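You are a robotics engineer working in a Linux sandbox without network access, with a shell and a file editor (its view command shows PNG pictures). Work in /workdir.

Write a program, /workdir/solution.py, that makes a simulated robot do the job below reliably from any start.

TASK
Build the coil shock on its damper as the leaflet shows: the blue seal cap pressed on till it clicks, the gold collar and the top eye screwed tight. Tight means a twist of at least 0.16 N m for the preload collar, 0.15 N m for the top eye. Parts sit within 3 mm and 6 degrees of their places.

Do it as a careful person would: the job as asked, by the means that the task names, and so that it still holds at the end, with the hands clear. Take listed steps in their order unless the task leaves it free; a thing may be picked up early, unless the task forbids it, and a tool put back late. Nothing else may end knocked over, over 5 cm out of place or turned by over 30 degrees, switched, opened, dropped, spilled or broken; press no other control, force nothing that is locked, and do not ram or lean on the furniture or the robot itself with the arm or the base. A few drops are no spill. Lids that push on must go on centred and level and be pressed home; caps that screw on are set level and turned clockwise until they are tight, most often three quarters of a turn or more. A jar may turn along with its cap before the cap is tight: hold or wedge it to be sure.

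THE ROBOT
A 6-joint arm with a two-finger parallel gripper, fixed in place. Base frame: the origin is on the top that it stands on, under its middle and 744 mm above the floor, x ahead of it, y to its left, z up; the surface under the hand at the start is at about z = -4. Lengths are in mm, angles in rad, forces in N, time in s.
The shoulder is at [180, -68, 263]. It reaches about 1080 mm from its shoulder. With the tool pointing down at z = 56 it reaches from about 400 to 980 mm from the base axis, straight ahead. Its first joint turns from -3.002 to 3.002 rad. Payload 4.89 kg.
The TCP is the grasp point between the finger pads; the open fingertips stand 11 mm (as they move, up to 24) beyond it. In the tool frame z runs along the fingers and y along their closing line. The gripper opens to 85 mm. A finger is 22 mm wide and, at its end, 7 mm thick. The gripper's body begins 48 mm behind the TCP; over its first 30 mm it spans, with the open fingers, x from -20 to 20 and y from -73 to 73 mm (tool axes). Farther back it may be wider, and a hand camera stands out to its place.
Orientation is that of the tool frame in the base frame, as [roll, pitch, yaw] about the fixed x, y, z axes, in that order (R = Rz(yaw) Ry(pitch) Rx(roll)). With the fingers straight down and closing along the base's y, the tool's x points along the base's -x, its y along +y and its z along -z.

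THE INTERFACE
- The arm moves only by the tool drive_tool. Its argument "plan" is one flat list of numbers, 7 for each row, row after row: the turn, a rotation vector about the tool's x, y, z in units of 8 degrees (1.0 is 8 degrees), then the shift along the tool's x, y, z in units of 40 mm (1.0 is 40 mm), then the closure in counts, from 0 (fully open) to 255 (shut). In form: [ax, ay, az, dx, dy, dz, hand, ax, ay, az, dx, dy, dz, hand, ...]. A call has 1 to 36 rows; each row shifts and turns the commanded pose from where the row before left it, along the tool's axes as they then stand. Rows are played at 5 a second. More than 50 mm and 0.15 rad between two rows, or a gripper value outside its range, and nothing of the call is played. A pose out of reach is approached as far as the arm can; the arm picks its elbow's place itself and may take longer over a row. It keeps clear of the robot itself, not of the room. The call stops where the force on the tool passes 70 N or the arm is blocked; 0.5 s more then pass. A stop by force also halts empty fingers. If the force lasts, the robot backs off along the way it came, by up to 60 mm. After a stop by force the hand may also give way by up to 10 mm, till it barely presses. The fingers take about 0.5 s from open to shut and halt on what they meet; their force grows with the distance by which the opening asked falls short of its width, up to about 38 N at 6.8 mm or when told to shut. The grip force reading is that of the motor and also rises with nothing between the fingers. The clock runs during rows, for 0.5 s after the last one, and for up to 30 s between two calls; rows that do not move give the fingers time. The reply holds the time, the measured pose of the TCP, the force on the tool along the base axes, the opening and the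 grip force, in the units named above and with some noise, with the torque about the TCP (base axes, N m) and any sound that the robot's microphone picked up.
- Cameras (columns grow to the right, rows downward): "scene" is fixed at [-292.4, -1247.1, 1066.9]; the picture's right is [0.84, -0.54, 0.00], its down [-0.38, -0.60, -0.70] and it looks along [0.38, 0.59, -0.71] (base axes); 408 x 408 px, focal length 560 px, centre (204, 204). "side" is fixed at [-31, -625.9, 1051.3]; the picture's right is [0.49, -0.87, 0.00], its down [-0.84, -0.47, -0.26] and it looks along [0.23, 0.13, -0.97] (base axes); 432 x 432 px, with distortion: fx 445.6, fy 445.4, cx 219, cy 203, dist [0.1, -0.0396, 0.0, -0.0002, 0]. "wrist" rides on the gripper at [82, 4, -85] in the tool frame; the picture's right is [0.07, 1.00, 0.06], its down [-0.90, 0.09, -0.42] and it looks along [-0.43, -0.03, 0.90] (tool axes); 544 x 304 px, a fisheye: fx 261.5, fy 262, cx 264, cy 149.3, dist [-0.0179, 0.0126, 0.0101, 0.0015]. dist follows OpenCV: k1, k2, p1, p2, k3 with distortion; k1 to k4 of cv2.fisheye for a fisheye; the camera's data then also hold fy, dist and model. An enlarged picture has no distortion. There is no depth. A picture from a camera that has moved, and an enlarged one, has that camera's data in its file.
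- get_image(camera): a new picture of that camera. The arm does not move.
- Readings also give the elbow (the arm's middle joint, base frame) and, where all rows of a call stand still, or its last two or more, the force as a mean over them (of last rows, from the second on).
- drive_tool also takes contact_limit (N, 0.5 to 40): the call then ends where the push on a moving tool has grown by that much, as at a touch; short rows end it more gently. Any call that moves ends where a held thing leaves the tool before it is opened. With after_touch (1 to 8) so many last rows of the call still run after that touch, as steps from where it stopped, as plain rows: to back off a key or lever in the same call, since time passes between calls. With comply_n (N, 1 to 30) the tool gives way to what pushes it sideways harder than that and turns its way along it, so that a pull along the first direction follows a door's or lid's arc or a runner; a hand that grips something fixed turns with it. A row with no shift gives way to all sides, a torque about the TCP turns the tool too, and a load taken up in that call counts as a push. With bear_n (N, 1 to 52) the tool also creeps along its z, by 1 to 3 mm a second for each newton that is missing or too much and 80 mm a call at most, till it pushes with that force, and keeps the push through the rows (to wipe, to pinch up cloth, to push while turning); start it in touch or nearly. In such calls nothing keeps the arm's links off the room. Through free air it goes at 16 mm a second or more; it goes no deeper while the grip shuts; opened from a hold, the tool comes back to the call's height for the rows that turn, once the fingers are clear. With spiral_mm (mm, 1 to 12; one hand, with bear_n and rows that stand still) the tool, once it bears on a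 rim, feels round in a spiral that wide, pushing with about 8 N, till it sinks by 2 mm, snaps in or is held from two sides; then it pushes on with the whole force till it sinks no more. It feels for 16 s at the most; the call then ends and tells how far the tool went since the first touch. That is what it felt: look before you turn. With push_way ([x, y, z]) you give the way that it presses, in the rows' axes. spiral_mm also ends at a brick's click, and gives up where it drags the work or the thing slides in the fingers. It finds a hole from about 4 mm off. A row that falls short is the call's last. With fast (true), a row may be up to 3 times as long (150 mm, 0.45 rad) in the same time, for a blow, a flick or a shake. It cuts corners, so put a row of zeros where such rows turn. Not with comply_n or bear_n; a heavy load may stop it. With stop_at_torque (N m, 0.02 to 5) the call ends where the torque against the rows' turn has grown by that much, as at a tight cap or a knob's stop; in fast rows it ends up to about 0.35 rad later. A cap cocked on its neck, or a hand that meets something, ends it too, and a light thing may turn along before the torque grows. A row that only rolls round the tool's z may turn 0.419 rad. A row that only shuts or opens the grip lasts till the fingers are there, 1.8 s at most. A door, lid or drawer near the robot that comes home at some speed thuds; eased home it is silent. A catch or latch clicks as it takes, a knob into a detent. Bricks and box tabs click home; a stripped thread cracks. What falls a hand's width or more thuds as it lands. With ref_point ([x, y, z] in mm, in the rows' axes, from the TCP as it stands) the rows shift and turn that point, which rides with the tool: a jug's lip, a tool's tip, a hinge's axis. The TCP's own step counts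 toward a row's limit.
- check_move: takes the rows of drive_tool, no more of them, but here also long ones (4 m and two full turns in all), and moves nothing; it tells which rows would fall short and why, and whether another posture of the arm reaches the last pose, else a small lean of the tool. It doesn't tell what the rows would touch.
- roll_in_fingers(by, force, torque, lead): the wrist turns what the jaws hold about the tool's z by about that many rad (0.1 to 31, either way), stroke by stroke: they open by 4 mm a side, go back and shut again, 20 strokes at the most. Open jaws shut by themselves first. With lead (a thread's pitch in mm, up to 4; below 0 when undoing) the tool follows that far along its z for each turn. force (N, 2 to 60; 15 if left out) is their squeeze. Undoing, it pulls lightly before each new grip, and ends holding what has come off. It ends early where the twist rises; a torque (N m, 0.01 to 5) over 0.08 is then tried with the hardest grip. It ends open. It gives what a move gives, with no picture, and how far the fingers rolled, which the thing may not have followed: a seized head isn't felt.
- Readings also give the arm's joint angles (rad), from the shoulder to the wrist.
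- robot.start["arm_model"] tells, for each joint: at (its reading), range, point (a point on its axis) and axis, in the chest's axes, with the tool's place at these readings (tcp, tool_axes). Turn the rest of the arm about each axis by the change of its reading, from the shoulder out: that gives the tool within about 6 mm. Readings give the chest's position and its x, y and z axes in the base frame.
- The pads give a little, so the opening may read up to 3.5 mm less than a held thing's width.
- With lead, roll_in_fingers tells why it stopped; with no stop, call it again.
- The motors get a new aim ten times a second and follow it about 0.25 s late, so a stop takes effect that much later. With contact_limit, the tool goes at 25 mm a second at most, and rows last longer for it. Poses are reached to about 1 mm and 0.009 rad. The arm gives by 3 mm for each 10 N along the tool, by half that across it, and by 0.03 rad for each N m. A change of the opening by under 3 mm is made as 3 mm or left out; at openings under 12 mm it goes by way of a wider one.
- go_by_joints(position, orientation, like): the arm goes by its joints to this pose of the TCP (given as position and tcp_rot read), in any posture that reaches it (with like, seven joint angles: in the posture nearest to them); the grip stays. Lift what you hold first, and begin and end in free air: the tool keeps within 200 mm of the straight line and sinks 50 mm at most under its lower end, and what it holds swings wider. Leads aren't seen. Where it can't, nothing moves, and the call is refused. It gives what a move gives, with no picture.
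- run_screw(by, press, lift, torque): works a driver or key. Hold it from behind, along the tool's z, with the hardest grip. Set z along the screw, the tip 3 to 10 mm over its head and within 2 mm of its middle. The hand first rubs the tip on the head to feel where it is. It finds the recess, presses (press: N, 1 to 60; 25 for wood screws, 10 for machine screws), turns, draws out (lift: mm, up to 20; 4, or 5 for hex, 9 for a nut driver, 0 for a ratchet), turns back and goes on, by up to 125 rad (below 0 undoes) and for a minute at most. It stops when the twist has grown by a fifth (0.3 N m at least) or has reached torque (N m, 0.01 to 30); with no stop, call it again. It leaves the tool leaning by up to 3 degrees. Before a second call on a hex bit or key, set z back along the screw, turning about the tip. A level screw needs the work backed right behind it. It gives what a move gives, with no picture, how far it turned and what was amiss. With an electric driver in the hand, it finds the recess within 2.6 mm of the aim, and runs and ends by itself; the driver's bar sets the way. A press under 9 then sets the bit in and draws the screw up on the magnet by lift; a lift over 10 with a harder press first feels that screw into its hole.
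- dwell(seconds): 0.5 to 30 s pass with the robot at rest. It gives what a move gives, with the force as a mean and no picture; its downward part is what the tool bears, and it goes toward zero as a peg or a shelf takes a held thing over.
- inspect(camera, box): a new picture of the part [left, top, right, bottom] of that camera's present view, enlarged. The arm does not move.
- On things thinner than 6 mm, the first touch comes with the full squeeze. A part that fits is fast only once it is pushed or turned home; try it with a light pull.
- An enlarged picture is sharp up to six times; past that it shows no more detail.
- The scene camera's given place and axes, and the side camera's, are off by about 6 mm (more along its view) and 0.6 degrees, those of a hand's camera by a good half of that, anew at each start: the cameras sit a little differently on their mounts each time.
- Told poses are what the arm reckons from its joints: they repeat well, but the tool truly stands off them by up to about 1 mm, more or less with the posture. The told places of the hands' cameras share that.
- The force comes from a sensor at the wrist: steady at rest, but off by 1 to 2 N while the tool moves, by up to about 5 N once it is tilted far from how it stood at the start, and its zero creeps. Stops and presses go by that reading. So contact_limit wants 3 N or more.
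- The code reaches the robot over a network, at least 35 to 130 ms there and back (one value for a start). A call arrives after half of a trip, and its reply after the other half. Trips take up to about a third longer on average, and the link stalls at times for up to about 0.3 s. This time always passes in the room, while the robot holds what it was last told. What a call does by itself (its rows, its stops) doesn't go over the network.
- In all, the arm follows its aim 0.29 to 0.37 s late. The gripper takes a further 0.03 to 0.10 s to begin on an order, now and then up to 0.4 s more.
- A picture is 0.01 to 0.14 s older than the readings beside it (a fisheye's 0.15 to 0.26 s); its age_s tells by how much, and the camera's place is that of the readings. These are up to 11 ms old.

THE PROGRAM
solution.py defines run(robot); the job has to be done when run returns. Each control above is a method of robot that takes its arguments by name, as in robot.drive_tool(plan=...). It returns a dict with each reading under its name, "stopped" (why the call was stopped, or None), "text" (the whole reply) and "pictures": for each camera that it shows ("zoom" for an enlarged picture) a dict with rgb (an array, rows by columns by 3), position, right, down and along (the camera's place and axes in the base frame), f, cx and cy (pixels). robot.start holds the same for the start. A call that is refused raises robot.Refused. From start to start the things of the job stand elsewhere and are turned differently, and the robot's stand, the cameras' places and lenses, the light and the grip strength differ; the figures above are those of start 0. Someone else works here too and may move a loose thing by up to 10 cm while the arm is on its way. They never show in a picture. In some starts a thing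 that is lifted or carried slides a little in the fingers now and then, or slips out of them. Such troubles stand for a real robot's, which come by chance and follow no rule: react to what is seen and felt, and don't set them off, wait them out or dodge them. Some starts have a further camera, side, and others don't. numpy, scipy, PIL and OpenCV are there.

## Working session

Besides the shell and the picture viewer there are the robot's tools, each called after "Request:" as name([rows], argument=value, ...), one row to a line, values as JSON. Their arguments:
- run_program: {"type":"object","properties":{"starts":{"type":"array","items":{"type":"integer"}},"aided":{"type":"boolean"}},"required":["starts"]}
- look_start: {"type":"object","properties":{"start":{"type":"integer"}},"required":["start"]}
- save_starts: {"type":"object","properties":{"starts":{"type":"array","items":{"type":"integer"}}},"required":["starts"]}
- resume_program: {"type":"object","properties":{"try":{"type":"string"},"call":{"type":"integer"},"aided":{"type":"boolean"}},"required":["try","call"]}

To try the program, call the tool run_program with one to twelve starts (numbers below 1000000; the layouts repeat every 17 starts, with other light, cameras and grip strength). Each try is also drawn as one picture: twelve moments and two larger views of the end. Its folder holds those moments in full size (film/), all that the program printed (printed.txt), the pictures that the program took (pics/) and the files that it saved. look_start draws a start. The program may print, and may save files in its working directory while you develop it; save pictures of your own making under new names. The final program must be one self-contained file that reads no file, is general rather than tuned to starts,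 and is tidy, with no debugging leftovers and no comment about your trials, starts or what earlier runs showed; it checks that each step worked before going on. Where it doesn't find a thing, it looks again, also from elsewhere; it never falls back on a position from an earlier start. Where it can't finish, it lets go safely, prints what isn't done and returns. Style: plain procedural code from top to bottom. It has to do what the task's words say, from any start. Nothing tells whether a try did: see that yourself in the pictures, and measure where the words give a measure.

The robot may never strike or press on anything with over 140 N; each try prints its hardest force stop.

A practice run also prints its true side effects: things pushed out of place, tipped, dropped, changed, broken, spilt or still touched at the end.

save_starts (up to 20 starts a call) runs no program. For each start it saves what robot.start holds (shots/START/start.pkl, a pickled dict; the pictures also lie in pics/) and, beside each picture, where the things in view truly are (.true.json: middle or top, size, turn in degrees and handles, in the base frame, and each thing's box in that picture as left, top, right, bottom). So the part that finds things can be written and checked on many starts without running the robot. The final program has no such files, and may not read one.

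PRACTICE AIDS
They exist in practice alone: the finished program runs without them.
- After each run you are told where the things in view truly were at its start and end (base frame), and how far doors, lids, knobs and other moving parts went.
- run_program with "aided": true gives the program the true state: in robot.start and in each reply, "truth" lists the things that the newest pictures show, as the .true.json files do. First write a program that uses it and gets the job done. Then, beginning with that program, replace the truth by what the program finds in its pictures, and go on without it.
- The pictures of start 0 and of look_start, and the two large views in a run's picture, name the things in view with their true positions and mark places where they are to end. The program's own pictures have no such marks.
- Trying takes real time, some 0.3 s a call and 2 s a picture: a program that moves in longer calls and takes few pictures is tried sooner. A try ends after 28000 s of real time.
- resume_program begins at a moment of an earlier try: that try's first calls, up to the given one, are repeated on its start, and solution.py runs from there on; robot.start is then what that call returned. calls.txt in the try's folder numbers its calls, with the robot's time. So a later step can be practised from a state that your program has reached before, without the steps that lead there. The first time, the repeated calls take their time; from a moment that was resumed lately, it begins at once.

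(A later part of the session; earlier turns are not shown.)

```bash
cd /workdir; cat dev/p7_build.py
```

```text
# ---------------------------------------------------------------- building

def upright(held, heading):
    """Tool axes that hold a part's axis upright."""
    axis = held.axes[:, 2]
    R = hand_axes(heading, np.arctan2(axis[0], -axis[2]))
    return turn(np.cross(R @ axis, UP)) @ R


def headings_from(job, first):
    """Headings toward the damper, beginning at an angle in degrees from the one toward the arm's base."""
    return inward(job, job.damper) + np.array(sorted(range(-120, 121, 15), key=lambda a: abs(a - first))) * DEG


def roomiest_side(job, point, height, lean, gap):
    """The angle for `headings_from` at which the longest free clockwise swing round the damper begins."""
    sides, runs = range(-105, 76, 15), [0]
    for side in sides:
        R = hand_axes(inward(job, job.damper) + side * DEG, lean)
        runs.append(runs[-1] + 1 if room(job, on_damper(job, height) - R @ point, R, gap, ON_DAMPER) > 8 else 0)
    return sides[np.argmax(runs[1:])]


def height_of(job, point):
    """Nominal height on the damper of a point of the tool frame."""
    return (job.p + job.R @ point - job.damper)[2] / job.scale


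def off_axis(job, point):
    """Distance from the damper's axis of a point of the tool frame."""
    return np.linalg.norm((job.p + job.R @ point - job.damper)[:2])


def carry_to_rod(job, part, held, side):
    """Brings a held part upright to just short of the rod's tip, where the camera sees the tip past it."""
    radius, length = job.scale * part.radius, job.scale * np.ptp(part.ends)
    for heading in headings_from(job, side):
        R = upright(held, heading)
        end = on_damper(job, part.rest) - R @ held.centre
        job.load = []
        free = room(job, end, R, job.gap + OPEN_BY, ON_DAMPER) > 8
        set_load(job, part, held)
        camera = R @ (job.mount["position"] - held.centre)
        shadow = (radius - camera @ level(heading)) * (length + 25) / (camera[2] - job.scale * part.ends[1])
        beside = on_damper(job, ROD_TOP) + 14 * UP - (radius + max(18, 7 + shadow)) * level(heading)
        if free and go_to(job, beside - R @ lower_end(job, part, held), R, [(end, R)], ["rod"]):
            return
    raise Stuck(f"there is no way to the damper with the {part.name}")


def sink(job, point, height, step, limit=3):
    """Lowers a point of the tool frame to a nominal height; false if the tool touched something first."""
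    drop = (height_of(job, point) - height) * job.scale
    return drop < 0 or shift(job, -drop * UP, step, contact_limit=limit)


def bear_down(job, force, rows, **options):
    play(job, [(job.p, job.R)] * rows, bear_n=force, push_way=(-UP @ job.R).tolist(), **options)


def lower_onto_rod(job, part, held):
    """Threads a held part onto the rod and lowers it over each ledge; true if it has got to its seat or thread."""
    R, end = upright(held, hand_heading(job)), lower_end(job, part, held)
    seat = part.rest + part.ends[0] + part.proud
    job.maybe_on = True
    trim(job, end, on_damper(job, min(ROD_TOP + 8, height_of(job, end) + 2)), R)
    for ledge in (*part.ledges, seat + 2):
        if height_of(job, end) > ledge + 2 and sink(job, end, ledge + 4, 4, 5):
            trim(job, end, on_damper(job, ledge + 2.5), R)
        for spiral, near_enough in ((0, 1.5), (2, 4), (3, 4.5), (None, 4.5)):
            if sink(job, end, ledge - 4 - part.proud / 2, 0.6) or height_of(job, end) < seat + near_enough:
                break
            if spiral is None:
                return False
            if spiral:
                bear_down(job, 2 * spiral, 2, spiral_mm=spiral)
            if off_axis(job, end) > 4.5:
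                return False
    return True


def land_eye(job, held):
    """Lowers the held eye onto the rod's tip, and feels round its first aim till the tip is in its bore; true if so."""
    heading, end = hand_heading(job), lower_end(job, EYE, held)
    R, seat = upright(held, heading), EYE.rest + EYE.ends[0] + EYE.proud

    def land(offset):
        shift(job, max(0, ROD_TOP + 3 - height_of(job, end)) * UP, 1)
        trim(job, end, on_damper(job, ROD_TOP + 3) + offset, R)
        for _ in range(2):
            if height_of(job, end) > seat + 1.5:
                sink(job, end, seat - 4.5, 0.6)
        return height_of(job, end) - seat

    job.maybe_on = True
    trim(job, end, on_damper(job, ROD_TOP + 8), R)
    offsets, heights = [0] + [1.5 * level(heading + a * DEG) for a in (0, 180, 60, 240, 120, 300)], []
    for offset in offsets:
        heights.append(land(offset))
        if heights[-1] < max(2, max(heights) - 2):
            return True
    return land(offsets[np.argmin(heights)]) < 3.5


def let_go(job):
    """Opens the fingers and draws the hand back from the damper."""
    job.load = []
    set_gap(job, job.gap + OPEN_BY)
    shift(job, 10 * UP - 70 * job.R[:, 2])


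def swing(job, angle, pitch=0.0):
    """Poses that turn the hand round the damper's axis by an angle, or by as much of it as there is room for."""
    poses = []
    for a in np.linspace(0, angle, int(abs(angle) / (0.088 if angle < 0 else 0.12)) + 2)[1:]:
        spin = turn(a * UP)
        pose = job.damper + spin @ (job.p - job.damper) + pitch * a / (2 * np.pi) * UP, spin @ job.R
        if room(job, *pose, job.gap, ON_DAMPER) < 6:
            break
        poses.append(pose)
    while poses and shortfall(job, poses):
        del poses[-2:]
    return poses


def twist_felt(job):
    """The torque on the hand round the damper's axis, in N m."""
    force, torque = feel(job)
    return (torque + np.cross(job.p - job.damper, force) / 1000)[2]


def twist(job, angle, pitch, limit, idle):
    """Turns the gripped part clockwise; false if the torque grew by a limit on the way.

    The torque reading of a leaning hand drifts as it goes round. So that turns in short stretches, and after
    each the torque is compared with those in `idle`, which gathers (heading, torque) from stroke to stroke.
    """
    poses = swing(job, -angle, pitch)
    rows = 36 if job.R[2, 2] < -0.99 else int(limit / 0.08)
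    for i in range(0, len(poses), rows):
        if not play(job, poses[i:i + rows], stop_at_torque=limit):
            return False
        torque, heading = twist_felt(job), hand_heading(job)
        usual = [earlier for at, earlier in idle if abs(wrap(at - heading)) < 8 * DEG]
        idle.append((heading, torque))
        if usual and torque > np.median(usual) + 0.8 * limit:
            return False
    return True


def put_on(job, part, held):
    """Puts a held part on the damper. One with a thread is started on it; the eye has to stand a light pull."""
    sides = np.array([0, -45, 45, -15])
    if part.pitch:
        sides += roomiest_side(job, held.centre, part.rest, np.arccos(-held.axes[2, 2]), job.gap + OPEN_BY)
    for side in np.minimum(sides, 90):
        carry_to_rod(job, part, held, side)
        held = sight_held(job, part, held)
        if not sight_rod(job):
            follow_damper(job)
            continue
        if land_eye(job, held) if part is EYE else lower_onto_rod(job, part, held):
            if part.pitch:
                twist(job, 1.2 * np.pi, 2 * part.pitch, 0.5, [])
            if part is not EYE or not shift(job, 5 * UP, 0.3, contact_limit=4):
                return let_go(job)
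        depth = (ROD_TOP + 15 - height_of(job, lower_end(job, part, held))) * job.scale
        if not shift(job, depth * UP, 2, contact_limit=6):
            return let_go(job)
    raise Stuck(f"the {part.name} does not go onto the damper")


def reach_in(job, point, height, lean, headings):
    """Brings a point of the tool frame onto the damper's axis, with a finger either side of it."""
    for heading in headings:
        R = hand_axes(heading, lean)
        p = on_damper(job, height) - R @ point
        before = p + 10 * UP - 80 * R[:, 2]
        if room(job, p, R, job.gap, ON_DAMPER) > 8 and go_to(job, before, R, [(p, R)], ON_DAMPER):
            if not shift(job, p - job.p, 5, contact_limit=6):
                raise Stuck("the fingers met something at the damper")
            return trim(job, point, on_damper(job, height), R)
    raise Stuck("there is no room for the hand at the damper")


def press_home(job, part, seen, forces):
    """Presses on top of a part with a fingertip each side of the rod, harder and harder till it clicks."""
    gap = job.scale * 2 * part.shape.pieces[0][0][-1][0] + 3
    corner, top = np.array([-11, 0, tip_reach(gap)]), seen.height + part.ends[1]
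    set_gap(job, gap + 16)
    reach_in(job, corner, top + 12, (40 if top > HEAD_TOP else 54) * DEG, headings_from(job, 0))
    set_gap(job, gap)
    sink(job, corner, top - 4, 1)
    for force in forces:
        bear_down(job, force, 4)
        if job.clicked:
            break
    shift(job, 20 * UP, 5)
    let_go(job)


def wring(job, part, width):
    """Grips and turns by small steps till the part resists, then opens; gives the twist that it withstood.

    That is told by the torque that goes as the fingers open, as the reading is steady only at rest.
    """
    opening, zero = job.gap, twist_felt(job)
    set_gap(job, width - 10)
    for step in range(20):
        play(job, swing(job, -1.5 * DEG))
        loaded = twist_felt(job)
        if loaded - zero > part.tight + 0.06 or step > 2 and loaded - zero < 0.08:
            break
    set_gap(job, opening)
    return loaded - twist_felt(job)


def screw_tight(job, part, seen):
    """Screws a part that sits on its thread down till it is tight: the collar from the side, the eye from above."""
    width, lean = 2 * job.scale * part.hold[0], part.leans[0]
    opening, height = width + OPEN_BY, seen.height
    headings = headings_from(job, roomiest_side(job, np.array([-7, 0, 14]), part.rest, lean, opening))
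    stroke = 1.3 * np.pi
    if part is EYE:
        across, first = np.arctan2(seen.axes[1, 1], seen.axes[0, 1]), inward(job, job.damper) - 40 * DEG
        headings, stroke = [first + (across - first) % np.pi], np.pi
        width, lean = job.scale * EYE_WIDTH, 0
    point = pad_point(-UP @ hand_axes(0, lean), width, 6.5)
    set_gap(job, opening)
    reach_in(job, point, height, lean, headings)
    resists, idle = False, []
    for _ in range(40):
        if part is COLLAR and not resists:
            play(job, swing(job, 105 * DEG - wrap(hand_heading(job) - inward(job, job.damper))))
            height = sight_collar(job, height)
        trim(job, point, on_damper(job, height), hand_axes(hand_heading(job), lean))
        set_gap(job, width - 10)
        if not width - 6 < job.gap < width + 5:
            raise Stuck(f"the fingers missed the {part.name} on the damper")
        begun = hand_heading(job)
        resists = not twist(job, stroke, part.pitch, part.tight - 0.03, idle)
        set_gap(job, opening)
        if resists and all(wring(job, part, width) > part.tight for _ in range(2)):
            return let_go(job)
        turned = (begun - hand_heading(job) + 0.1) % (2 * np.pi) - 0.1
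        height = max(part.rest, height - part.pitch * turned / (2 * np.pi))
        if part is EYE and wrap(hand_heading(job) - first) < 0:
            play(job, swing(job, stroke))
    raise Stuck(f"the {part.name} does not get tight")


def seated(seen, height):
    return bool(seen) and seen.height < height + 2.2 and seen.axes[2, 2] > np.cos(4.5 * DEG)


def grip_on_damper(job, part, height, radius, depth, headings):
    """Grips a part on the damper, with the pads reaching `depth` below a height; gives that point in the tool frame."""
    width, lean = 2 * job.scale * radius, max(part.leans[0], (32 if height > 140 else 50) * DEG)
    point = pad_point(-UP @ hand_axes(0, lean), width, depth)
    set_gap(job, width + OPEN_BY + 6)
    reach_in(job, point, height, lean, headings)
    set_gap(job, width - part.squeeze)
    if not width - 6 < job.gap < width + 3:
        raise Stuck(f"the fingers missed the {part.name} on the damper")
    return point


def along_tilt(job, seen):
    """Headings toward the damper, first those most nearly along the way in which a part on it leans."""
    return sorted(headings_from(job, 0), key=lambda heading: -round(abs(level(heading) @ seen.axes[:, 2]), 2))


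def take_off(job, part, seen):
    """Lifts a part that has caught high on the damper off the rod again, and lays it on the table."""
    grip_on_damper(job, part, seen.height + part.hold[1], part.radius - 0.3, 13, along_tilt(job, seen))
    held = SimpleNamespace(centre=(seen.centre - job.p) @ job.R * [1, 0, 1], axes=job.R.T @ seen.axes)
    set_load(job, part, held)
    under = job.R @ held.centre - depth_below(job, part, seen.axes) * UP
    for height in (height_of(job, under @ job.R) + 25, ROD_TOP + 30):
        if not shift(job, on_damper(job, height) - under - job.p, 2, contact_limit=8):
            raise Stuck(f"the {part.name} does not come off the damper")
    lay_aside(job, part, job.table - under[2], job.R)


def lower_again(job, part, seen, side):
    """Takes hold of a part that sits high on the damper, and lowers it to its seat."""
    depth = np.clip(part.ends[1] / 2, 3, 11)
    point = grip_on_damper(job, part, seen.height + part.hold[1], part.hold[0], depth, headings_from(job, side))
    held = SimpleNamespace(centre=point - job.scale * part.hold[1] * UP @ job.R, axes=job.R.T)
    set_load(job, part, held)
    lower_onto_rod(job, part, held)
    let_go(job)


def centre_spring(job, seen):
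    """Squeezes the spring onto the rod's axis, so that a retainer that rests askew on its top coil drops into it."""
    grip_on_damper(job, SPRING, SPRING.rest + 10, SPRING.hold[0], 11, along_tilt(job, seen)[::-1])
    shift(job, -0.8 * np.sign(job.R[:, 1] @ seen.axes[:, 2]) * job.R[:, 1], 0.2)
    let_go(job)


def settle(job, part, seen):
    """Brings a part that sits high or askew on the damper down to its seat or thread; gives its new fit."""
    for attempt in range(4):
        if not seen or part is EYE or seated(seen, part.rest + part.proud) or part is CAP and seen.height < part.rest + 6:
            break
        if seen.height > part.rest + part.proud + 12:
            take_off(job, part, seen)
            raise Stuck(f"the {part.name} had caught on the damper")
        if part is RETAINER and attempt < 2:
            centre_spring(job, seen)
        elif attempt % 2 or part.pitch or part.ends[1] > 10:
            lower_again(job, part, seen, (0, 60, -45, -15)[attempt])
        else:
            press_home(job, part, seen, [6 + 3 * attempt])
        seen = sight_on_damper(job, part)
    if not seen:
        raise Stuck(f"the {part.name} is not on the damper")
    return seen


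def fasten(job, part, seen):
    """Screws or presses home a part that is on the damper, where it needs that, and checks where it sits."""
    if part.pitch:
        screw_tight(job, part, seen)
        seen = sight_on_damper(job, part)
    elif part is CAP:
        press_home(job, part, seen, (12, 20, 28, 36, 44, 52))
        if not job.clicked:
            raise Stuck("the seal cap did not click")
        seen = sight_on_damper(job, part)
    if not seated(seen, part.rest + 0.5):
        raise Stuck(f"the {part.name} is not on its seat")


def install(job, part):
    """Fetches a part, unless it is on the damper already, puts it on and fastens it."""
    seen = job.maybe_on and sight_on_damper(job, part)
    if not seen:
        job.maybe_on = False
        put_on(job, part, fetch(job, part))
        seen = sight_on_damper(job, part)
    fasten(job, part, settle(job, part, seen))
    job.done.append(part)
    mark_damper(job, job.damper)


def free_hand(job):
    """Leaves the hand empty and in the open after a step has failed."""
    at_damper = off_axis(job, np.zeros(3)) < 35
    if job.load and not (at_damper and height_of(job, job.load[0][:3]) < ROD_TOP - 3):
        p, R = job.taken_at
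        return lay_aside(job, PARTS[len(job.done)], p[2] - BOARD, R, [job.taken_at])
    if at_damper:
        let_go(job)
    elif job.reply["grasp_force"] > 3:
        set_gap(job, job.gap + OPEN_BY)
    shift(job, HOVER * UP)


def persist(job, attempts, step, *arguments):
    """Does a step; where it fails, frees the hand and starts it over. True if it got done."""
    for attempt in range(attempts + 1):
        try:
            if attempt > 0:
                free_hand(job)
            if attempt < attempts:
                step(job, *arguments)
                return True
        except (Stuck, job.robot.Refused) as trouble:
            print(f"Trouble: {trouble}.")
    return False


def run(robot):
    job = SimpleNamespace(robot=robot, arm=read_arm(robot.start), closure=0.0, load=[], done=[], clicked=False, berth=0,
                          table=-4.0, scale=1.1, damper=np.zeros(3), leaflet=None, places={}, posts={"pegs": []})
    note(job, robot.start)
    job.mount = job.told_mount = carried(robot.start["pictures"]["wrist"], -job.R.T @ job.p, job.R.T)
    if persist(job, 3, find_damper) and persist(job, 3, survey):
        for part in PARTS:
            job.missed, job.maybe_on, job.clicked, job.berth = [], False, False, 0
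            if not persist(job, 12, install, part):
                break
    left = [part.name for part in PARTS[len(job.done):]]
    print(f"Not fitted: {', '.join(left)}." if left else "The coil shock is built.")
    persist(job, 1, rise, 300)
```

```bash
cd /workdir; cat dev/p0_head.py dev/p1_arm.py; cat dev/t_log.py
```

```text
"""Builds the coil shock on its damper, part by part, in the leaflet's order.

Lengths are in mm, angles in rad, forces in N. Sizes of the work are nominal
and are multiplied by the scale that is measured on the damper.
"""
from itertools import product
from types import SimpleNamespace

import cv2
import numpy as np
from scipy.ndimage import uniform_filter1d
from scipy.spatial.transform import Rotation

UP = np.array([0.0, 0.0, 1.0])
FLIP = np.diag([1.0, -1.0, -1.0])
DEG = np.pi / 180
ROD_TOP, HEAD_TOP, BOARD, EYE_WIDTH = 185.0, 109.5, 9.0, 14.9
OPEN_BY, HOVER = 13.0, 50.0
LEAFLET_WIDTH, WALL_BEHIND = 420.0, 210.0
PLATE_LOW, PLATE_HIGH = np.array([-125, -240, -1000]), np.array([155, 120, 100])
MAST = [-82, -178, 45, 1000]
AREAS = [((-330, -120, 120, 330), (-120, 110)), ((440, 220, 0, -220, -440), (-260, -20, 200))]
SOFT, ON_DAMPER = ["unseen", "stand", "clutter", "pegs"], ["stack", "rod"]


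class Stuck(Exception):
    """A step that cannot be done as things stand."""


# ---------------------------------------------------------------- geometry

def unit(v):
    return v / np.linalg.norm(v, axis=-1, keepdims=True)


def wrap(angle):
    return (angle + np.pi) % (2 * np.pi) - np.pi


def turn(rotvec):
    return Rotation.from_rotvec(rotvec).as_matrix()


def level(heading):
    return np.array([np.cos(heading), np.sin(heading), 0.0])


def hand_axes(heading, lean):
    """Tool axes with the fingers leaning from straight down toward the heading, camera on top."""
    x = np.cos(lean) * level(heading) + np.sin(lean) * UP
    z = np.sin(lean) * level(heading) - np.cos(lean) * UP
    return np.stack([x, np.cross(z, x), z], 1)


# ---------------------------------------------------------------- the work

def lathe(*tubes):
    """A shape of tubes round its z axis, each as (bore radius, lower radius, upper radius, from z, to z)."""
    return SimpleNamespace(pieces=[(tubes, np.zeros(3), np.eye(3))] if tubes else [], coil=None, lines=[])


def coil_shape():
    shape = lathe()
    shape.coil = (20.85, 2.8, [-3.5, -2.66, 2.66, 3.5], [-37.5, -33.0, 33.0, 37.5])
    return shape


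def eye_shape():
    shape = lathe((4.4, 10.2, 10.2, -23.1, -12.3))
    shape.pieces.append(([(5.95, 12.25, 12.25, -7.1, 7.1), (4.5, 5.95, 5.95, -7.45, 7.45)],
                         np.zeros(3), turn([0, np.pi / 2, 0])))
    return shape


def describe(name, colour, shape, radius, ends, hold, leans, rest, ledges, reversible=False):
    """ends: lowest and highest z. hold: radius and z at which the pads take it. leans: the hand's leans
    against its axis in degrees, best first. rest: height of its origin on the finished shock.
    ledges: heights on the damper at which its lower end may catch. proud: how far above its rest it
    sits till it is screwed or pressed home. squeeze: by how much the fingers are shut past its width."""
    return SimpleNamespace(name=name, colour=colour, shape=shape, radius=radius, ends=ends, hold=hold,
                           leans=np.array(leans) * DEG, rest=rest, ledges=ledges, reversible=reversible,
                           size=np.hypot(radius, ends[0]), proud=0.0, pitch=0.0, squeeze=9.0)


# Ranges of hue in degrees, saturation and brightness.
STEEL, BLACK = [(-60, 300), (0, 0.3), (0.2, 1)], [(-60, 300), (0, 1), (0, 0.27)]
RED, ORANGE = [(-25, 15), (0.35, 1), (0.12, 1)], [(8, 32), (0.65, 1), (0.25, 1)]
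YELLOW, BLUE = [(30, 65), (0.5, 1), (0.25, 1)], [(195, 260), (0.2, 1), (0.1, 1)]
GREEN = [(70, 195), (0.1, 1), (0.1, 1)]

DEEP, SHALLOW = (54, 47, 40, 34), (22, 12, 32, 54, 44, 0)
PARTS = [
    describe("preload collar", YELLOW, lathe((15.04, 24.45, 24.45, -5.4, 5.4)),
             24.7, (-5.4, 5.4), (24.5, 0), (58, 63), 72.7, [102], True),
    describe("thrust washer", STEEL, lathe((14.27, 23.6, 23.6, -1, 1)),
             23.8, (-1, 1), (23, 0), DEEP, 79.1, [102], True),
    describe("spring seat", STEEL, lathe((14.3, 23.75, 23.75, -4.4, -1.5), (14.3, 17, 17, -1.5, 4.4)),
             23.8, (-4.4, 4.4), (16.5, 1.7), DEEP, 84.5, [102]),
    describe("seal cap", BLUE, lathe((11.1, 13.7, 13.7, -4.95, 1.5), (5.4, 13.7, 13.7, 1.5, 4.95)),
             13.9, (-4.95, 4.95), (13.4, 0.5), DEEP, 108.3, [185, 157]),
    describe("bump washer", STEEL, lathe((5.6, 12.15, 12.15, -1, 1)),
             12.4, (-1, 1), (12, 0), DEEP, 114.3, [185, 163.6], True),
    describe("bump stop", ORANGE,
             lathe((5.26, 12.6, 12.8, -8.9, -3.5), (5.26, 12.8, 11, -3.5, 1), (5.26, 11.55, 10.45, 1, 8.9)),
             13, (-8.9, 8.9), (12.5, 0), DEEP, 124.3, [185, 163.6]),
    describe("dust sleeve", BLACK, lathe((14.7, 16.9, 16.9, -30.7, 30.7)),
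             17, (-30.7, 30.7), (16.5, 15), SHALLOW, 119.3, [132, 113.5], True),
    describe("coil spring", YELLOW, coil_shape(),
             24, (-40.4, 40.4), (23.5, 20), SHALLOW, 123.3, [150], True),
    describe("spring retainer", STEEL, lathe((13, 17, 17, -4.4, 0.8), (4.48, 23.6, 23.6, 0.8, 4.4)),
             23.8, (-4.4, 4.4), (23, 2.6), SHALLOW, 163.3, [185]),
    describe("rebound ring", RED, lathe((4.28, 13.66, 13.66, -4.4, 4.4)),
             13.9, (-4.4, 4.4), (13.6, 0.5), SHALLOW, 172.3, [185], True),
    describe("top eye", BLACK, eye_shape(),
             12.4, (-23.1, 12.3), (12.3, 0), (60, 70, 50, 80, 90, 100), 199.8, []),
]
COLLAR, THRUST_WASHER, SEAT, CAP, BUMP_WASHER, BUMP_STOP, SLEEVE, SPRING, RETAINER, RING, EYE = PARTS
# tight is the twist in N m that a part has to withstand: what is asked for, and a margin for the sensor.
COLLAR.proud, COLLAR.pitch, COLLAR.tight = 7.8, 1.5, 0.31
EYE.proud, EYE.pitch, EYE.tight = 5.0, 1.25, 0.24
CAP.proud, BUMP_STOP.squeeze = 3.0, 3.5

TIP_TUBES = [(0, 3.95, 3.02, 183.3, ROD_TOP), (0, 3.95, 3.95, 163.6, 183.3)]
ROD_TIP = lathe(*TIP_TUBES)
DAMPER = lathe(*TIP_TUBES, (0, 4.95, 4.95, HEAD_TOP, 163.6), (0, 10.95, 9.85, 107.8, HEAD_TOP),
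               (0, 10.95, 10.95, 103.6, 107.8), (0, 13.9, 12.55, 101.4, 103.6), (0, 13.9, 13.9, 74, 101.4))


# ---------------------------------------------------------------- the arm and the room it needs

def read_arm(start):
    """Link lengths and offsets of the arm, from its model."""
    model = start["arm_model"]
    at = np.array(model["point"]) + start["chest position"]
    axis = np.array(model["axis"])
    tcp = np.array(model["tcp"]) + start["chest position"]
    side = (at - at[0]) @ axis[1]
    flat = at - np.outer(side, axis[1])
    return SimpleNamespace(
        base=at[0], side=side[5], elbow_side=side[3],
        upper=np.linalg.norm(flat[3] - flat[1]), fore=np.linalg.norm(flat[4] - flat[3]),
        wrist=(at[5] - at[6]) @ axis[5], tool=(tcp - at[5]) @ axis[6])


def inward(job, point):
    """Heading from a point toward the arm's base."""
    way = job.arm.base - point
    return np.arctan2(way[1], way[0])


def arm_balls(arm, p, R):
    """Balls (x, y, z, radius) that cover the links at a tool pose, and a margin that is below zero out of reach."""
    centre = p - arm.tool * R[:, 2]
    out = centre - arm.base
    swing = np.arctan2(out[1], out[0]) - np.arcsin(min(arm.side / np.hypot(*out[:2]), 1))
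    hinge = level(swing + np.pi / 2)
    across = np.cross(hinge, R[:, 2]) + 1e-9
    knuckle = centre + arm.wrist * unit(across)
    span = knuckle - arm.side * hinge - arm.base
    reach = np.linalg.norm(span)
    roll = np.arccos(np.clip(unit(across) @ R[:, 0], -1, 1))
    margin = min(np.hypot(*out[:2]) - arm.side - 60, reach - 140, arm.upper + arm.fore - 12 - reach,
                 100 * (np.linalg.norm(across) - 0.25), 100 * (2.95 - roll))
    bend = np.arccos(np.clip((arm.upper ** 2 + reach ** 2 - arm.fore ** 2) / (2 * arm.upper * reach), -1, 1))
    elbow = arm.base + turn(-bend * hinge) @ span * arm.upper / reach + arm.elbow_side * hinge
    end = arm.base + span + arm.elbow_side * hinge
    links = [(elbow, end, 56, 10), (end - 10 * hinge, knuckle, 72, 5), (knuckle, centre, 56, 3),
             (centre - 15 * R[:, 2], p - 140 * R[:, 2], 48, 4)]
    return np.vstack([np.linspace([*a, r], [*b, r], n) for a, b, r, n in links]), 20 * margin


def tip_reach(gap):
    """How far the fingertips stand beyond the TCP: the fingers swing on links."""
    return np.sqrt(57.0 ** 2 - (gap / 2 - 5.5) ** 2) - 32.7


def hand_balls(job, gap):
    """Balls (x, y, z, radius) in the tool frame that cover fingers, body and camera."""
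    tip, half = tip_reach(gap), gap / 2
    balls = [[0, 0, z, 40] for z in (-95, -120)]
    for s in (-1, 1):
        balls += [[x, s * (half + y * (7 + back / 5)), tip - back, 0]
                  for x in (-11, -4, 4, 11) for y in (0, 1) for back in (0, 7, 15, 25, 37)]
        for x in (-8, 8):
            balls += list(np.linspace([x, s * (half + 10), tip - 50, 11], [x, s * (54 + gap / 12), -68, 13], 3))
        balls += [[0, s * 18, -68, 22], [0, s * 45, -90, 20]]
    camera = job.mount["position"] - 14 * job.mount["along"]
    return np.vstack([balls, [*camera, 24], np.linspace([*camera, 14], [35, 0, -125, 14], 4)])


def from_plate(points):
    """Distances of points from the plate that carries the arm and its camera mast."""
    return np.linalg.norm(points - np.clip(points, PLATE_LOW, PLATE_HIGH), axis=-1)


def distances(job, balls, skip=()):
    """Least distance of the balls from each post (x, y, radius, top), the arm's plate, and the leaflet or wall."""
    x, y, z, radius = balls.T
    posts = np.array([MAST] + [post for name, group in job.posts.items() if name not in skip for post in group])
    aside, above = np.hypot(x - posts[:, :1], y - posts[:, 1:2]) - posts[:, 2:3], z - posts[:, 3:]
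    apart = list(np.hypot(np.maximum(aside, 0), np.maximum(above, 0)) + np.minimum(np.maximum(aside, above), 0))
    apart.append(from_plate(balls[:, :3]) - 10)
    if job.leaflet:
        foot, back = job.leaflet
        ahead, height = (foot - balls[:, :2]) @ back, z - job.table
        beside = np.abs((foot - balls[:, :2]) @ [-back[1], back[0]]) - LEAFLET_WIDTH / 2
        sheet = np.maximum.reduce([0.87 * ahead + 0.5 * height, beside, height - 275])
        apart.append(np.minimum(sheet, ahead + WALL_BEHIND) - 12)
    return (np.array(apart) - radius).min(1)


def clearance(job, balls, skip=()):
    return distances(job, balls, skip).min()


def rooms(job, p, R, gap, skip=()):
    """Distance of the arm, the hand and its load at a pose from each obstacle, the table and the end of its reach."""
    links, margin = arm_balls(job.arm, p, R)
    hand = np.vstack([hand_balls(job, gap), *job.load])
    hand[:, :3] = p + hand[:, :3] @ R.T
    balls = np.vstack([links + [0, 0, 0, job.berth], hand])
    bulky = balls[:len(balls) - len(job.load)]
    bulky = bulky[bulky[:, 3] > 0]
    return np.r_[distances(job, balls, skip), (bulky[:, 2] - bulky[:, 3]).min() - job.table - 12, margin]


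def room(job, p, R, gap, skip=()):
    """Clearance at a pose; below zero where the arm cannot stand."""
    return rooms(job, p, R, gap, skip).min()


# ---------------------------------------------------------------- moving

def note(job, reply):
    job.reply = reply
    job.p = np.array(reply["position"], float)
    job.R = Rotation.from_euler("xyz", reply["tcp_rot"]).as_matrix()
    job.gap = reply["finger_gap"]
    job.clicked |= any(sound in str(reply.get("heard")) for sound in ("snap", "click"))
    return reply


def hand_heading(job):
    return np.arctan2(job.R[0, 1], -job.R[1, 1])


def below_hand(job):
    return (job.p + 20 * job.R[:, 2]) * [1, 1, 0] + (job.table + 10) * UP


def plan_through(job, poses):
    """The flat list of rows that leads from the present pose through the poses."""
    plan, p0, R0 = [], job.p, job.R
    for p, R in poses:
        plan += [*Rotation.from_matrix(R0.T @ R).as_rotvec() / (8 * DEG), *(p - p0) @ R0 / 40, job.closure]
        p0, R0 = p, R
    return [float(v) for v in plan]


def play(job, poses, **options):
    """Drives through the poses; true if the tool was not stopped on the way."""
    for i in range(0, len(poses), 36):
        reply = note(job, job.robot.drive_tool(plan=plan_through(job, poses[i:i + 36]), **options))
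        if job.load and "left the tool" in str(reply["stopped"]):
            name = PARTS[len(job.done)].name
            job.load, job.places[name] = [], below_hand(job)
            raise Stuck(f"the {name} left the fingers")
        if "blocked" in str(reply["stopped"]):
            job.berth = min(job.berth + 12, 36)
        if reply["stopped"] or "out of reach" in reply["text"]:
            return False
    return True


def line(p0, p1, R, step):
    count = max(1, int(np.ceil(np.linalg.norm(p1 - p0) / step)))
    return [(p, R) for p in np.linspace(p0, p1, count + 1)[1:]]


def to_polar(job, p, R):
    """Bearing and distance from the base, height, and heading, roll and lean against that bearing."""
    out = p - job.arm.base
    bearing = np.arctan2(out[1], out[0])
    heading, roll, lean = Rotation.from_matrix(R @ FLIP).as_euler("ZXY")
    return np.array([bearing, np.hypot(*out[:2]), p[2], wrap(heading - bearing - np.pi), roll, -lean])


def from_polar(job, polar):
    bearing, distance, z, heading, roll, lean = polar
    p = job.arm.base * [1, 1, 0] + distance * level(bearing) + z * UP
    R = Rotation.from_euler("ZXY", [heading + bearing + np.pi, roll, -lean]).as_matrix()
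    return p, R @ FLIP


def sweep(job, stations):
    """Poses, one row apart, through stations in polar form."""
    poses = []
    for a, b in zip(stations, stations[1:]):
        d = b - a
        length = np.linalg.norm([d[0] * max(a[1], b[1]), d[1], d[2]])
        angle = np.linalg.norm([d[0] + d[3], d[4], d[5]])
        count = int(np.ceil(max(length / 35, angle / 0.115) - 0.01))
        poses += [from_polar(job, polar) for polar in np.linspace(a, b, count + 1)[1:]]
    return poses


def shortfall(job, poses):
    """What the robot says keeps it from following the poses; empty if nothing does."""
    picks = np.unique(np.linspace(0, len(poses) - 1, 36).round().astype(int))
    try:
        return job.robot.check_move(plan=plan_through(job, [poses[i] for i in picks])).get("would fall short", "")
    except job.robot.Refused as refusal:
        return str(refusal)


def find_route(job, p, R, then=()):
    """A free way to a pose, from which the poses `then` are in reach too; None if there is none."""
    a, b = to_polar(job, job.p, job.R), to_polar(job, p, R)
    need = np.minimum(15, np.minimum(rooms(job, job.p, job.R, job.gap), rooms(job, p, R, job.gap)) - 2)
    routes = [[a, b]]
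    for height in job.table + np.array([130, 240, 330]):
        over = [np.r_[s[:2], max(s[2], height), s[3:]] for s in (a, b)]
        routes += [[a, *over, b], [a, np.r_[b[0], a[1:]], over[1], b], [a, over[0], np.r_[a[0], over[1][1:]], over[1], b]]
    for lift, height in ((60, 250), (120, 260), (0, 260), (120, 340), (220, 340)):
        top = job.table + height
        over = [np.r_[s[:2], max(s[2], min(s[2] + lift, top)), s[3:]] for s in (a, b)]
        hubs = [np.r_[s[0], 580, top, s[3], 0, np.clip(s[5], 0, 0.35)] for s in (a, b)]
        routes += [[a, over[0], *hubs, over[1], b], [a, over[0], hubs[1], over[1], b]]
    for stations in routes:
        poses = sweep(job, stations) or [(p, R)]
        if all((rooms(job, *pose, job.gap) >= need).all() for pose in poses):
            trouble = shortfall(job, poses + list(then))
            if not trouble:
                return poses
            if "no clear posture" in trouble:
                break
    return None


def go_to(job, p, R, then=(), skip=()):
    """Travels to a pose that is clear of all but the posts in `skip`; false, with nothing moved, if it cannot.

    It goes slowly and by feel till the leaflet, and with it the wall, has been found.
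    """
    route = room(job, p, R, job.gap, skip) > 0 and find_route(job, p, R, then)
    if route and not play(job, route + route[-1:], **({} if job.leaflet else {"contact_limit": 15})):
        raise Stuck("the arm was stopped on its way")
    return bool(route)


def set_gap(job, gap):
    job.closure = float(np.clip(255 - 3.0 * gap, 0, 255))
    play(job, [(job.p, job.R)] * 2)


def shift(job, by, step=20, **options):
    """Moves the tool straight by a vector; true if it went all the way."""
    return play(job, line(job.p, job.p + by, job.R, step), **options)


def rise(job, height):
    """Goes straight up till the tool is at least a height above the table."""
    if job.p[2] < job.table + height:
        shift(job, (job.table + height - job.p[2]) * UP, 30)


def open_wide(job):
    """Opens the fingers fully, above the tallest of the loose parts."""
    if job.gap < 83:
        rise(job, 130)
        set_gap(job, 85)


def trim(job, point, target, R):
    """Brings a point of the tool frame onto a target by short steps, as the joints stick a little."""
    for attempt in range(6):
        miss = target - job.p - job.R @ point
        twist = Rotation.from_matrix(R @ job.R.T).as_rotvec()
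        if np.hypot(*miss[:2]) < 0.25 + 0.05 * attempt and abs(miss[2]) < 0.8 and np.linalg.norm(twist) < 0.012:
            return
        gain = 1.0 if np.linalg.norm(miss) > 1.5 else 0.6
        twist *= np.linalg.norm(twist) > 0.008
        count = int(max(np.linalg.norm(miss) / 20, np.linalg.norm(twist) / 0.1)) + 1
        axes = [turn(twist * k / count) @ job.R for k in range(1, count + 1)]
        poses = [(target - miss + gain * miss * (k + 1) / count - A @ point, A) for k, A in enumerate(axes)]
        if not play(job, poses + poses[-1:]):
            raise Stuck("the hand was stopped while lining up")


def feel(job):
    """Mean force and torque on the tool at rest."""
    reply = note(job, job.robot.dwell(seconds=0.5))
    return np.array(reply["force"]), np.array(reply["torque"])



# ======== dev only: logging
import pickle, time, sys, os
np.set_printoptions(precision=1,suppress=True,linewidth=200)
NPIC=[0]; JOB=[None]; NCALL=[0]; DEPTH=[0]; T0=time.time()
def log(*a):
    print(f"{JOB[0].reply['t'] if JOB[0] else 0:6.0f} #{NCALL[0]:<4d}"+' '*DEPTH[0],*a,file=open('log.txt','a'))
def show(x):
    if isinstance(x,SimpleNamespace):
        if hasattr(x,'name'): return x.name
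        if hasattr(x,'robot'): return ''
        o=[]
        if hasattr(x,'centre'): o.append(f"{x.centre} ax{np.round(x.axes[:,2],2).tolist()}")
        o+=[f'{k}={getattr(x,k):.2f}' for k in('score','merit','height') if hasattr(x,k)]
        if hasattr(x,'n'): o.append(f'f{x.n:03d}')
        return '<'+' '.join(o)+'>'
    if isinstance(x,dict): return 'pic'
    if isinstance(x,(list,tuple)): return '['+' '.join(show(v) for v in x[:3])+']'
    if isinstance(x,(float,np.floating)): return f'{x:.2f}'
    if isinstance(x,np.ndarray) and x.size>4: return '..'
    return str(x)
def dump(pic,shape,f,tag):
    img=pic['rgb'][...,::-1].copy()
    for u,v in project(pic,seen_outline(pic,shape,f.centre,f.axes,f.scale)[0]): cv2.circle(img,(int(np.clip(u,-9,999)*16),int(np.clip(v,-9,999)*16)),18,(0,255,0),-1,cv2.LINE_AA,4)
    NPIC[0]+=1; f.n=NPIC[0]; cv2.imwrite(f'f{NPIC[0]:03d}.jpg',img)
_locate=locate
def locate(pics,shape,*a,**k):
    f=_locate(pics,shape,*a,**k); tag=sys._getframe(1).f_code.co_name
    if tag!='recognise' or f.score>0.6: dump(pics[0],shape,f,tag)
    if tag!='recognise': log('fit',tag,show(f))
    return f
TRUE={}
_note=note
def note(job,reply):
    JOB[0]=job; r=_note(job,reply)
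    if reply.get('heard') or reply.get('stopped'): log('!',reply.get('heard') or '',str(reply.get('stopped'))[:90],job.p,reply['force'],job.gap)
    return r
def wrapf(name,after=None,enter=False):
    fn=globals()[name]
    def g(*a,**k):
        if enter: log(name,*map(show,a),'{')
        DEPTH[0]+=1
        try: r=fn(*a,**k)
        finally: DEPTH[0]-=1
        log(*(['}',name] if enter else [name,*map(show,a)]),'->',show(r),after(*a,**k) if after else ''); return r
    globals()[name]=g
def truth_of(job,part,*a,**k):
    t=TRUE.get(part.name); return f"TRUE {t['centre']} yaw {t['yaw']} tilt {t['tilt']}" if t else ''
def hd(job,*a,**k): q=to_polar(job,job.p,job.R); return f'head {q[3]/DEG:.0f} lean {q[5]/DEG:.0f} gap {job.gap}'
for n in ('find_stand','calibrate_camera','find_leaflet','measure_damper','twist_felt','sight_collar','mark','set_down','weigh','rock_loose','turn_over','follow_damper'): wrapf(n)
for n in ('hover','twist','carry_to_rod','reach_in'): wrapf(n,hd)
for n in ('examine','sight_on_damper'): wrapf(n,truth_of,True)
for n in ('move_clear','take_off','centre_spring','lower_again','wring','press_home','screw_tight','sight_held','pick_up','search','free_hand'): wrapf(n,hd,True)
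wrapf('sight_rod',lambda job,*a:job.damper)
wrapf('sink',lambda job,point,*a,**k:f'{(job.p+job.R@point-job.damper)[:2]} z {height_of(job,point):.1f}')
wrapf('bear_down',lambda job,*a,**k:f"{k} {job.p} {job.reply['force']} "+str({k:v for k,v in job.reply.items() if 'spiral' in k or 'touch' in k or 'felt' in k}))
wrapf('lower_onto_rod',lambda job,part,held:f'landed {height_of(job,held.centre)-part.rest-part.proud:.1f} F {job.reply["force"]}',True)
wrapf('land_eye',lambda job,held:f'landed {height_of(job,held.centre)-EYE.rest-EYE.proud:.1f} F {job.reply["force"]}',True)
wrapf('find_damper',lambda job:f'{job.damper} scale {job.scale:.4f} h {job.scale*185:.1f} '+str(TRUE.get('shock damper')))
_recognise=recognise
def recognise(job,part,pic,near):
    f=_recognise(job,part,pic,near)
    if f.merit>0.55: log('is',part.name,show(f))
    return f
_install=install
def install(job,part):
    first=not os.path.exists(f'job_{len(job.done)}.pkl')
    pickle.dump({k:v for k,v in vars(job).items() if k!='robot'},open(f'job_{len(job.done)}.pkl' if first else f'job_{len(job.done)}_{NCALL[0]}.pkl','wb'))
    log('=== INSTALL' if first else '== again',len(job.done),part.name,f'real {time.time()-T0:.0f} cpu {time.process_time():.0f}'); _install(job,part)
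class Counted:
    def __init__(s,r): s.r=r; s.start=r.start; s.Refused=r.Refused
    def __getattr__(s,n):
        def f(**k):
            NCALL[0]+=1; r=getattr(s.r,n)(**k)
            if 'pictures' in r and r['pictures']: TRUE.update({t['name']:t for t in r.get('truth') or []})
            return r
        return f
_run=run
def run(robot):
    _run(Counted(robot)); print(f"t {JOB[0].reply['t']} calls {NCALL[0]} real {time.time()-T0:.0f} cpu {time.process_time():.0f}")
def restore(robot,run,k):
    job=SimpleNamespace(robot=Counted(robot),**pickle.load(open(f'/workdir/runs/{run}/job_{k}.pkl','rb'))); job.done=PARTS[:int(str(k).split('_')[0])]; job.missed,job.maybe_on,job.clicked,job.berth=[],False,False,0; feel(job); return job
def true(job,*names):
    T={t['name']:t for t in job.robot.get_image(camera='wrist')['truth']}
    return [(n[-6:],T[n]['centre'],T[n]['yaw'],T[n]['tilt']) for n in names if n in T]
_print=print
def print(*a,**k):
    _print(*a,**k)
    if not k: log('>>>',*a)
```

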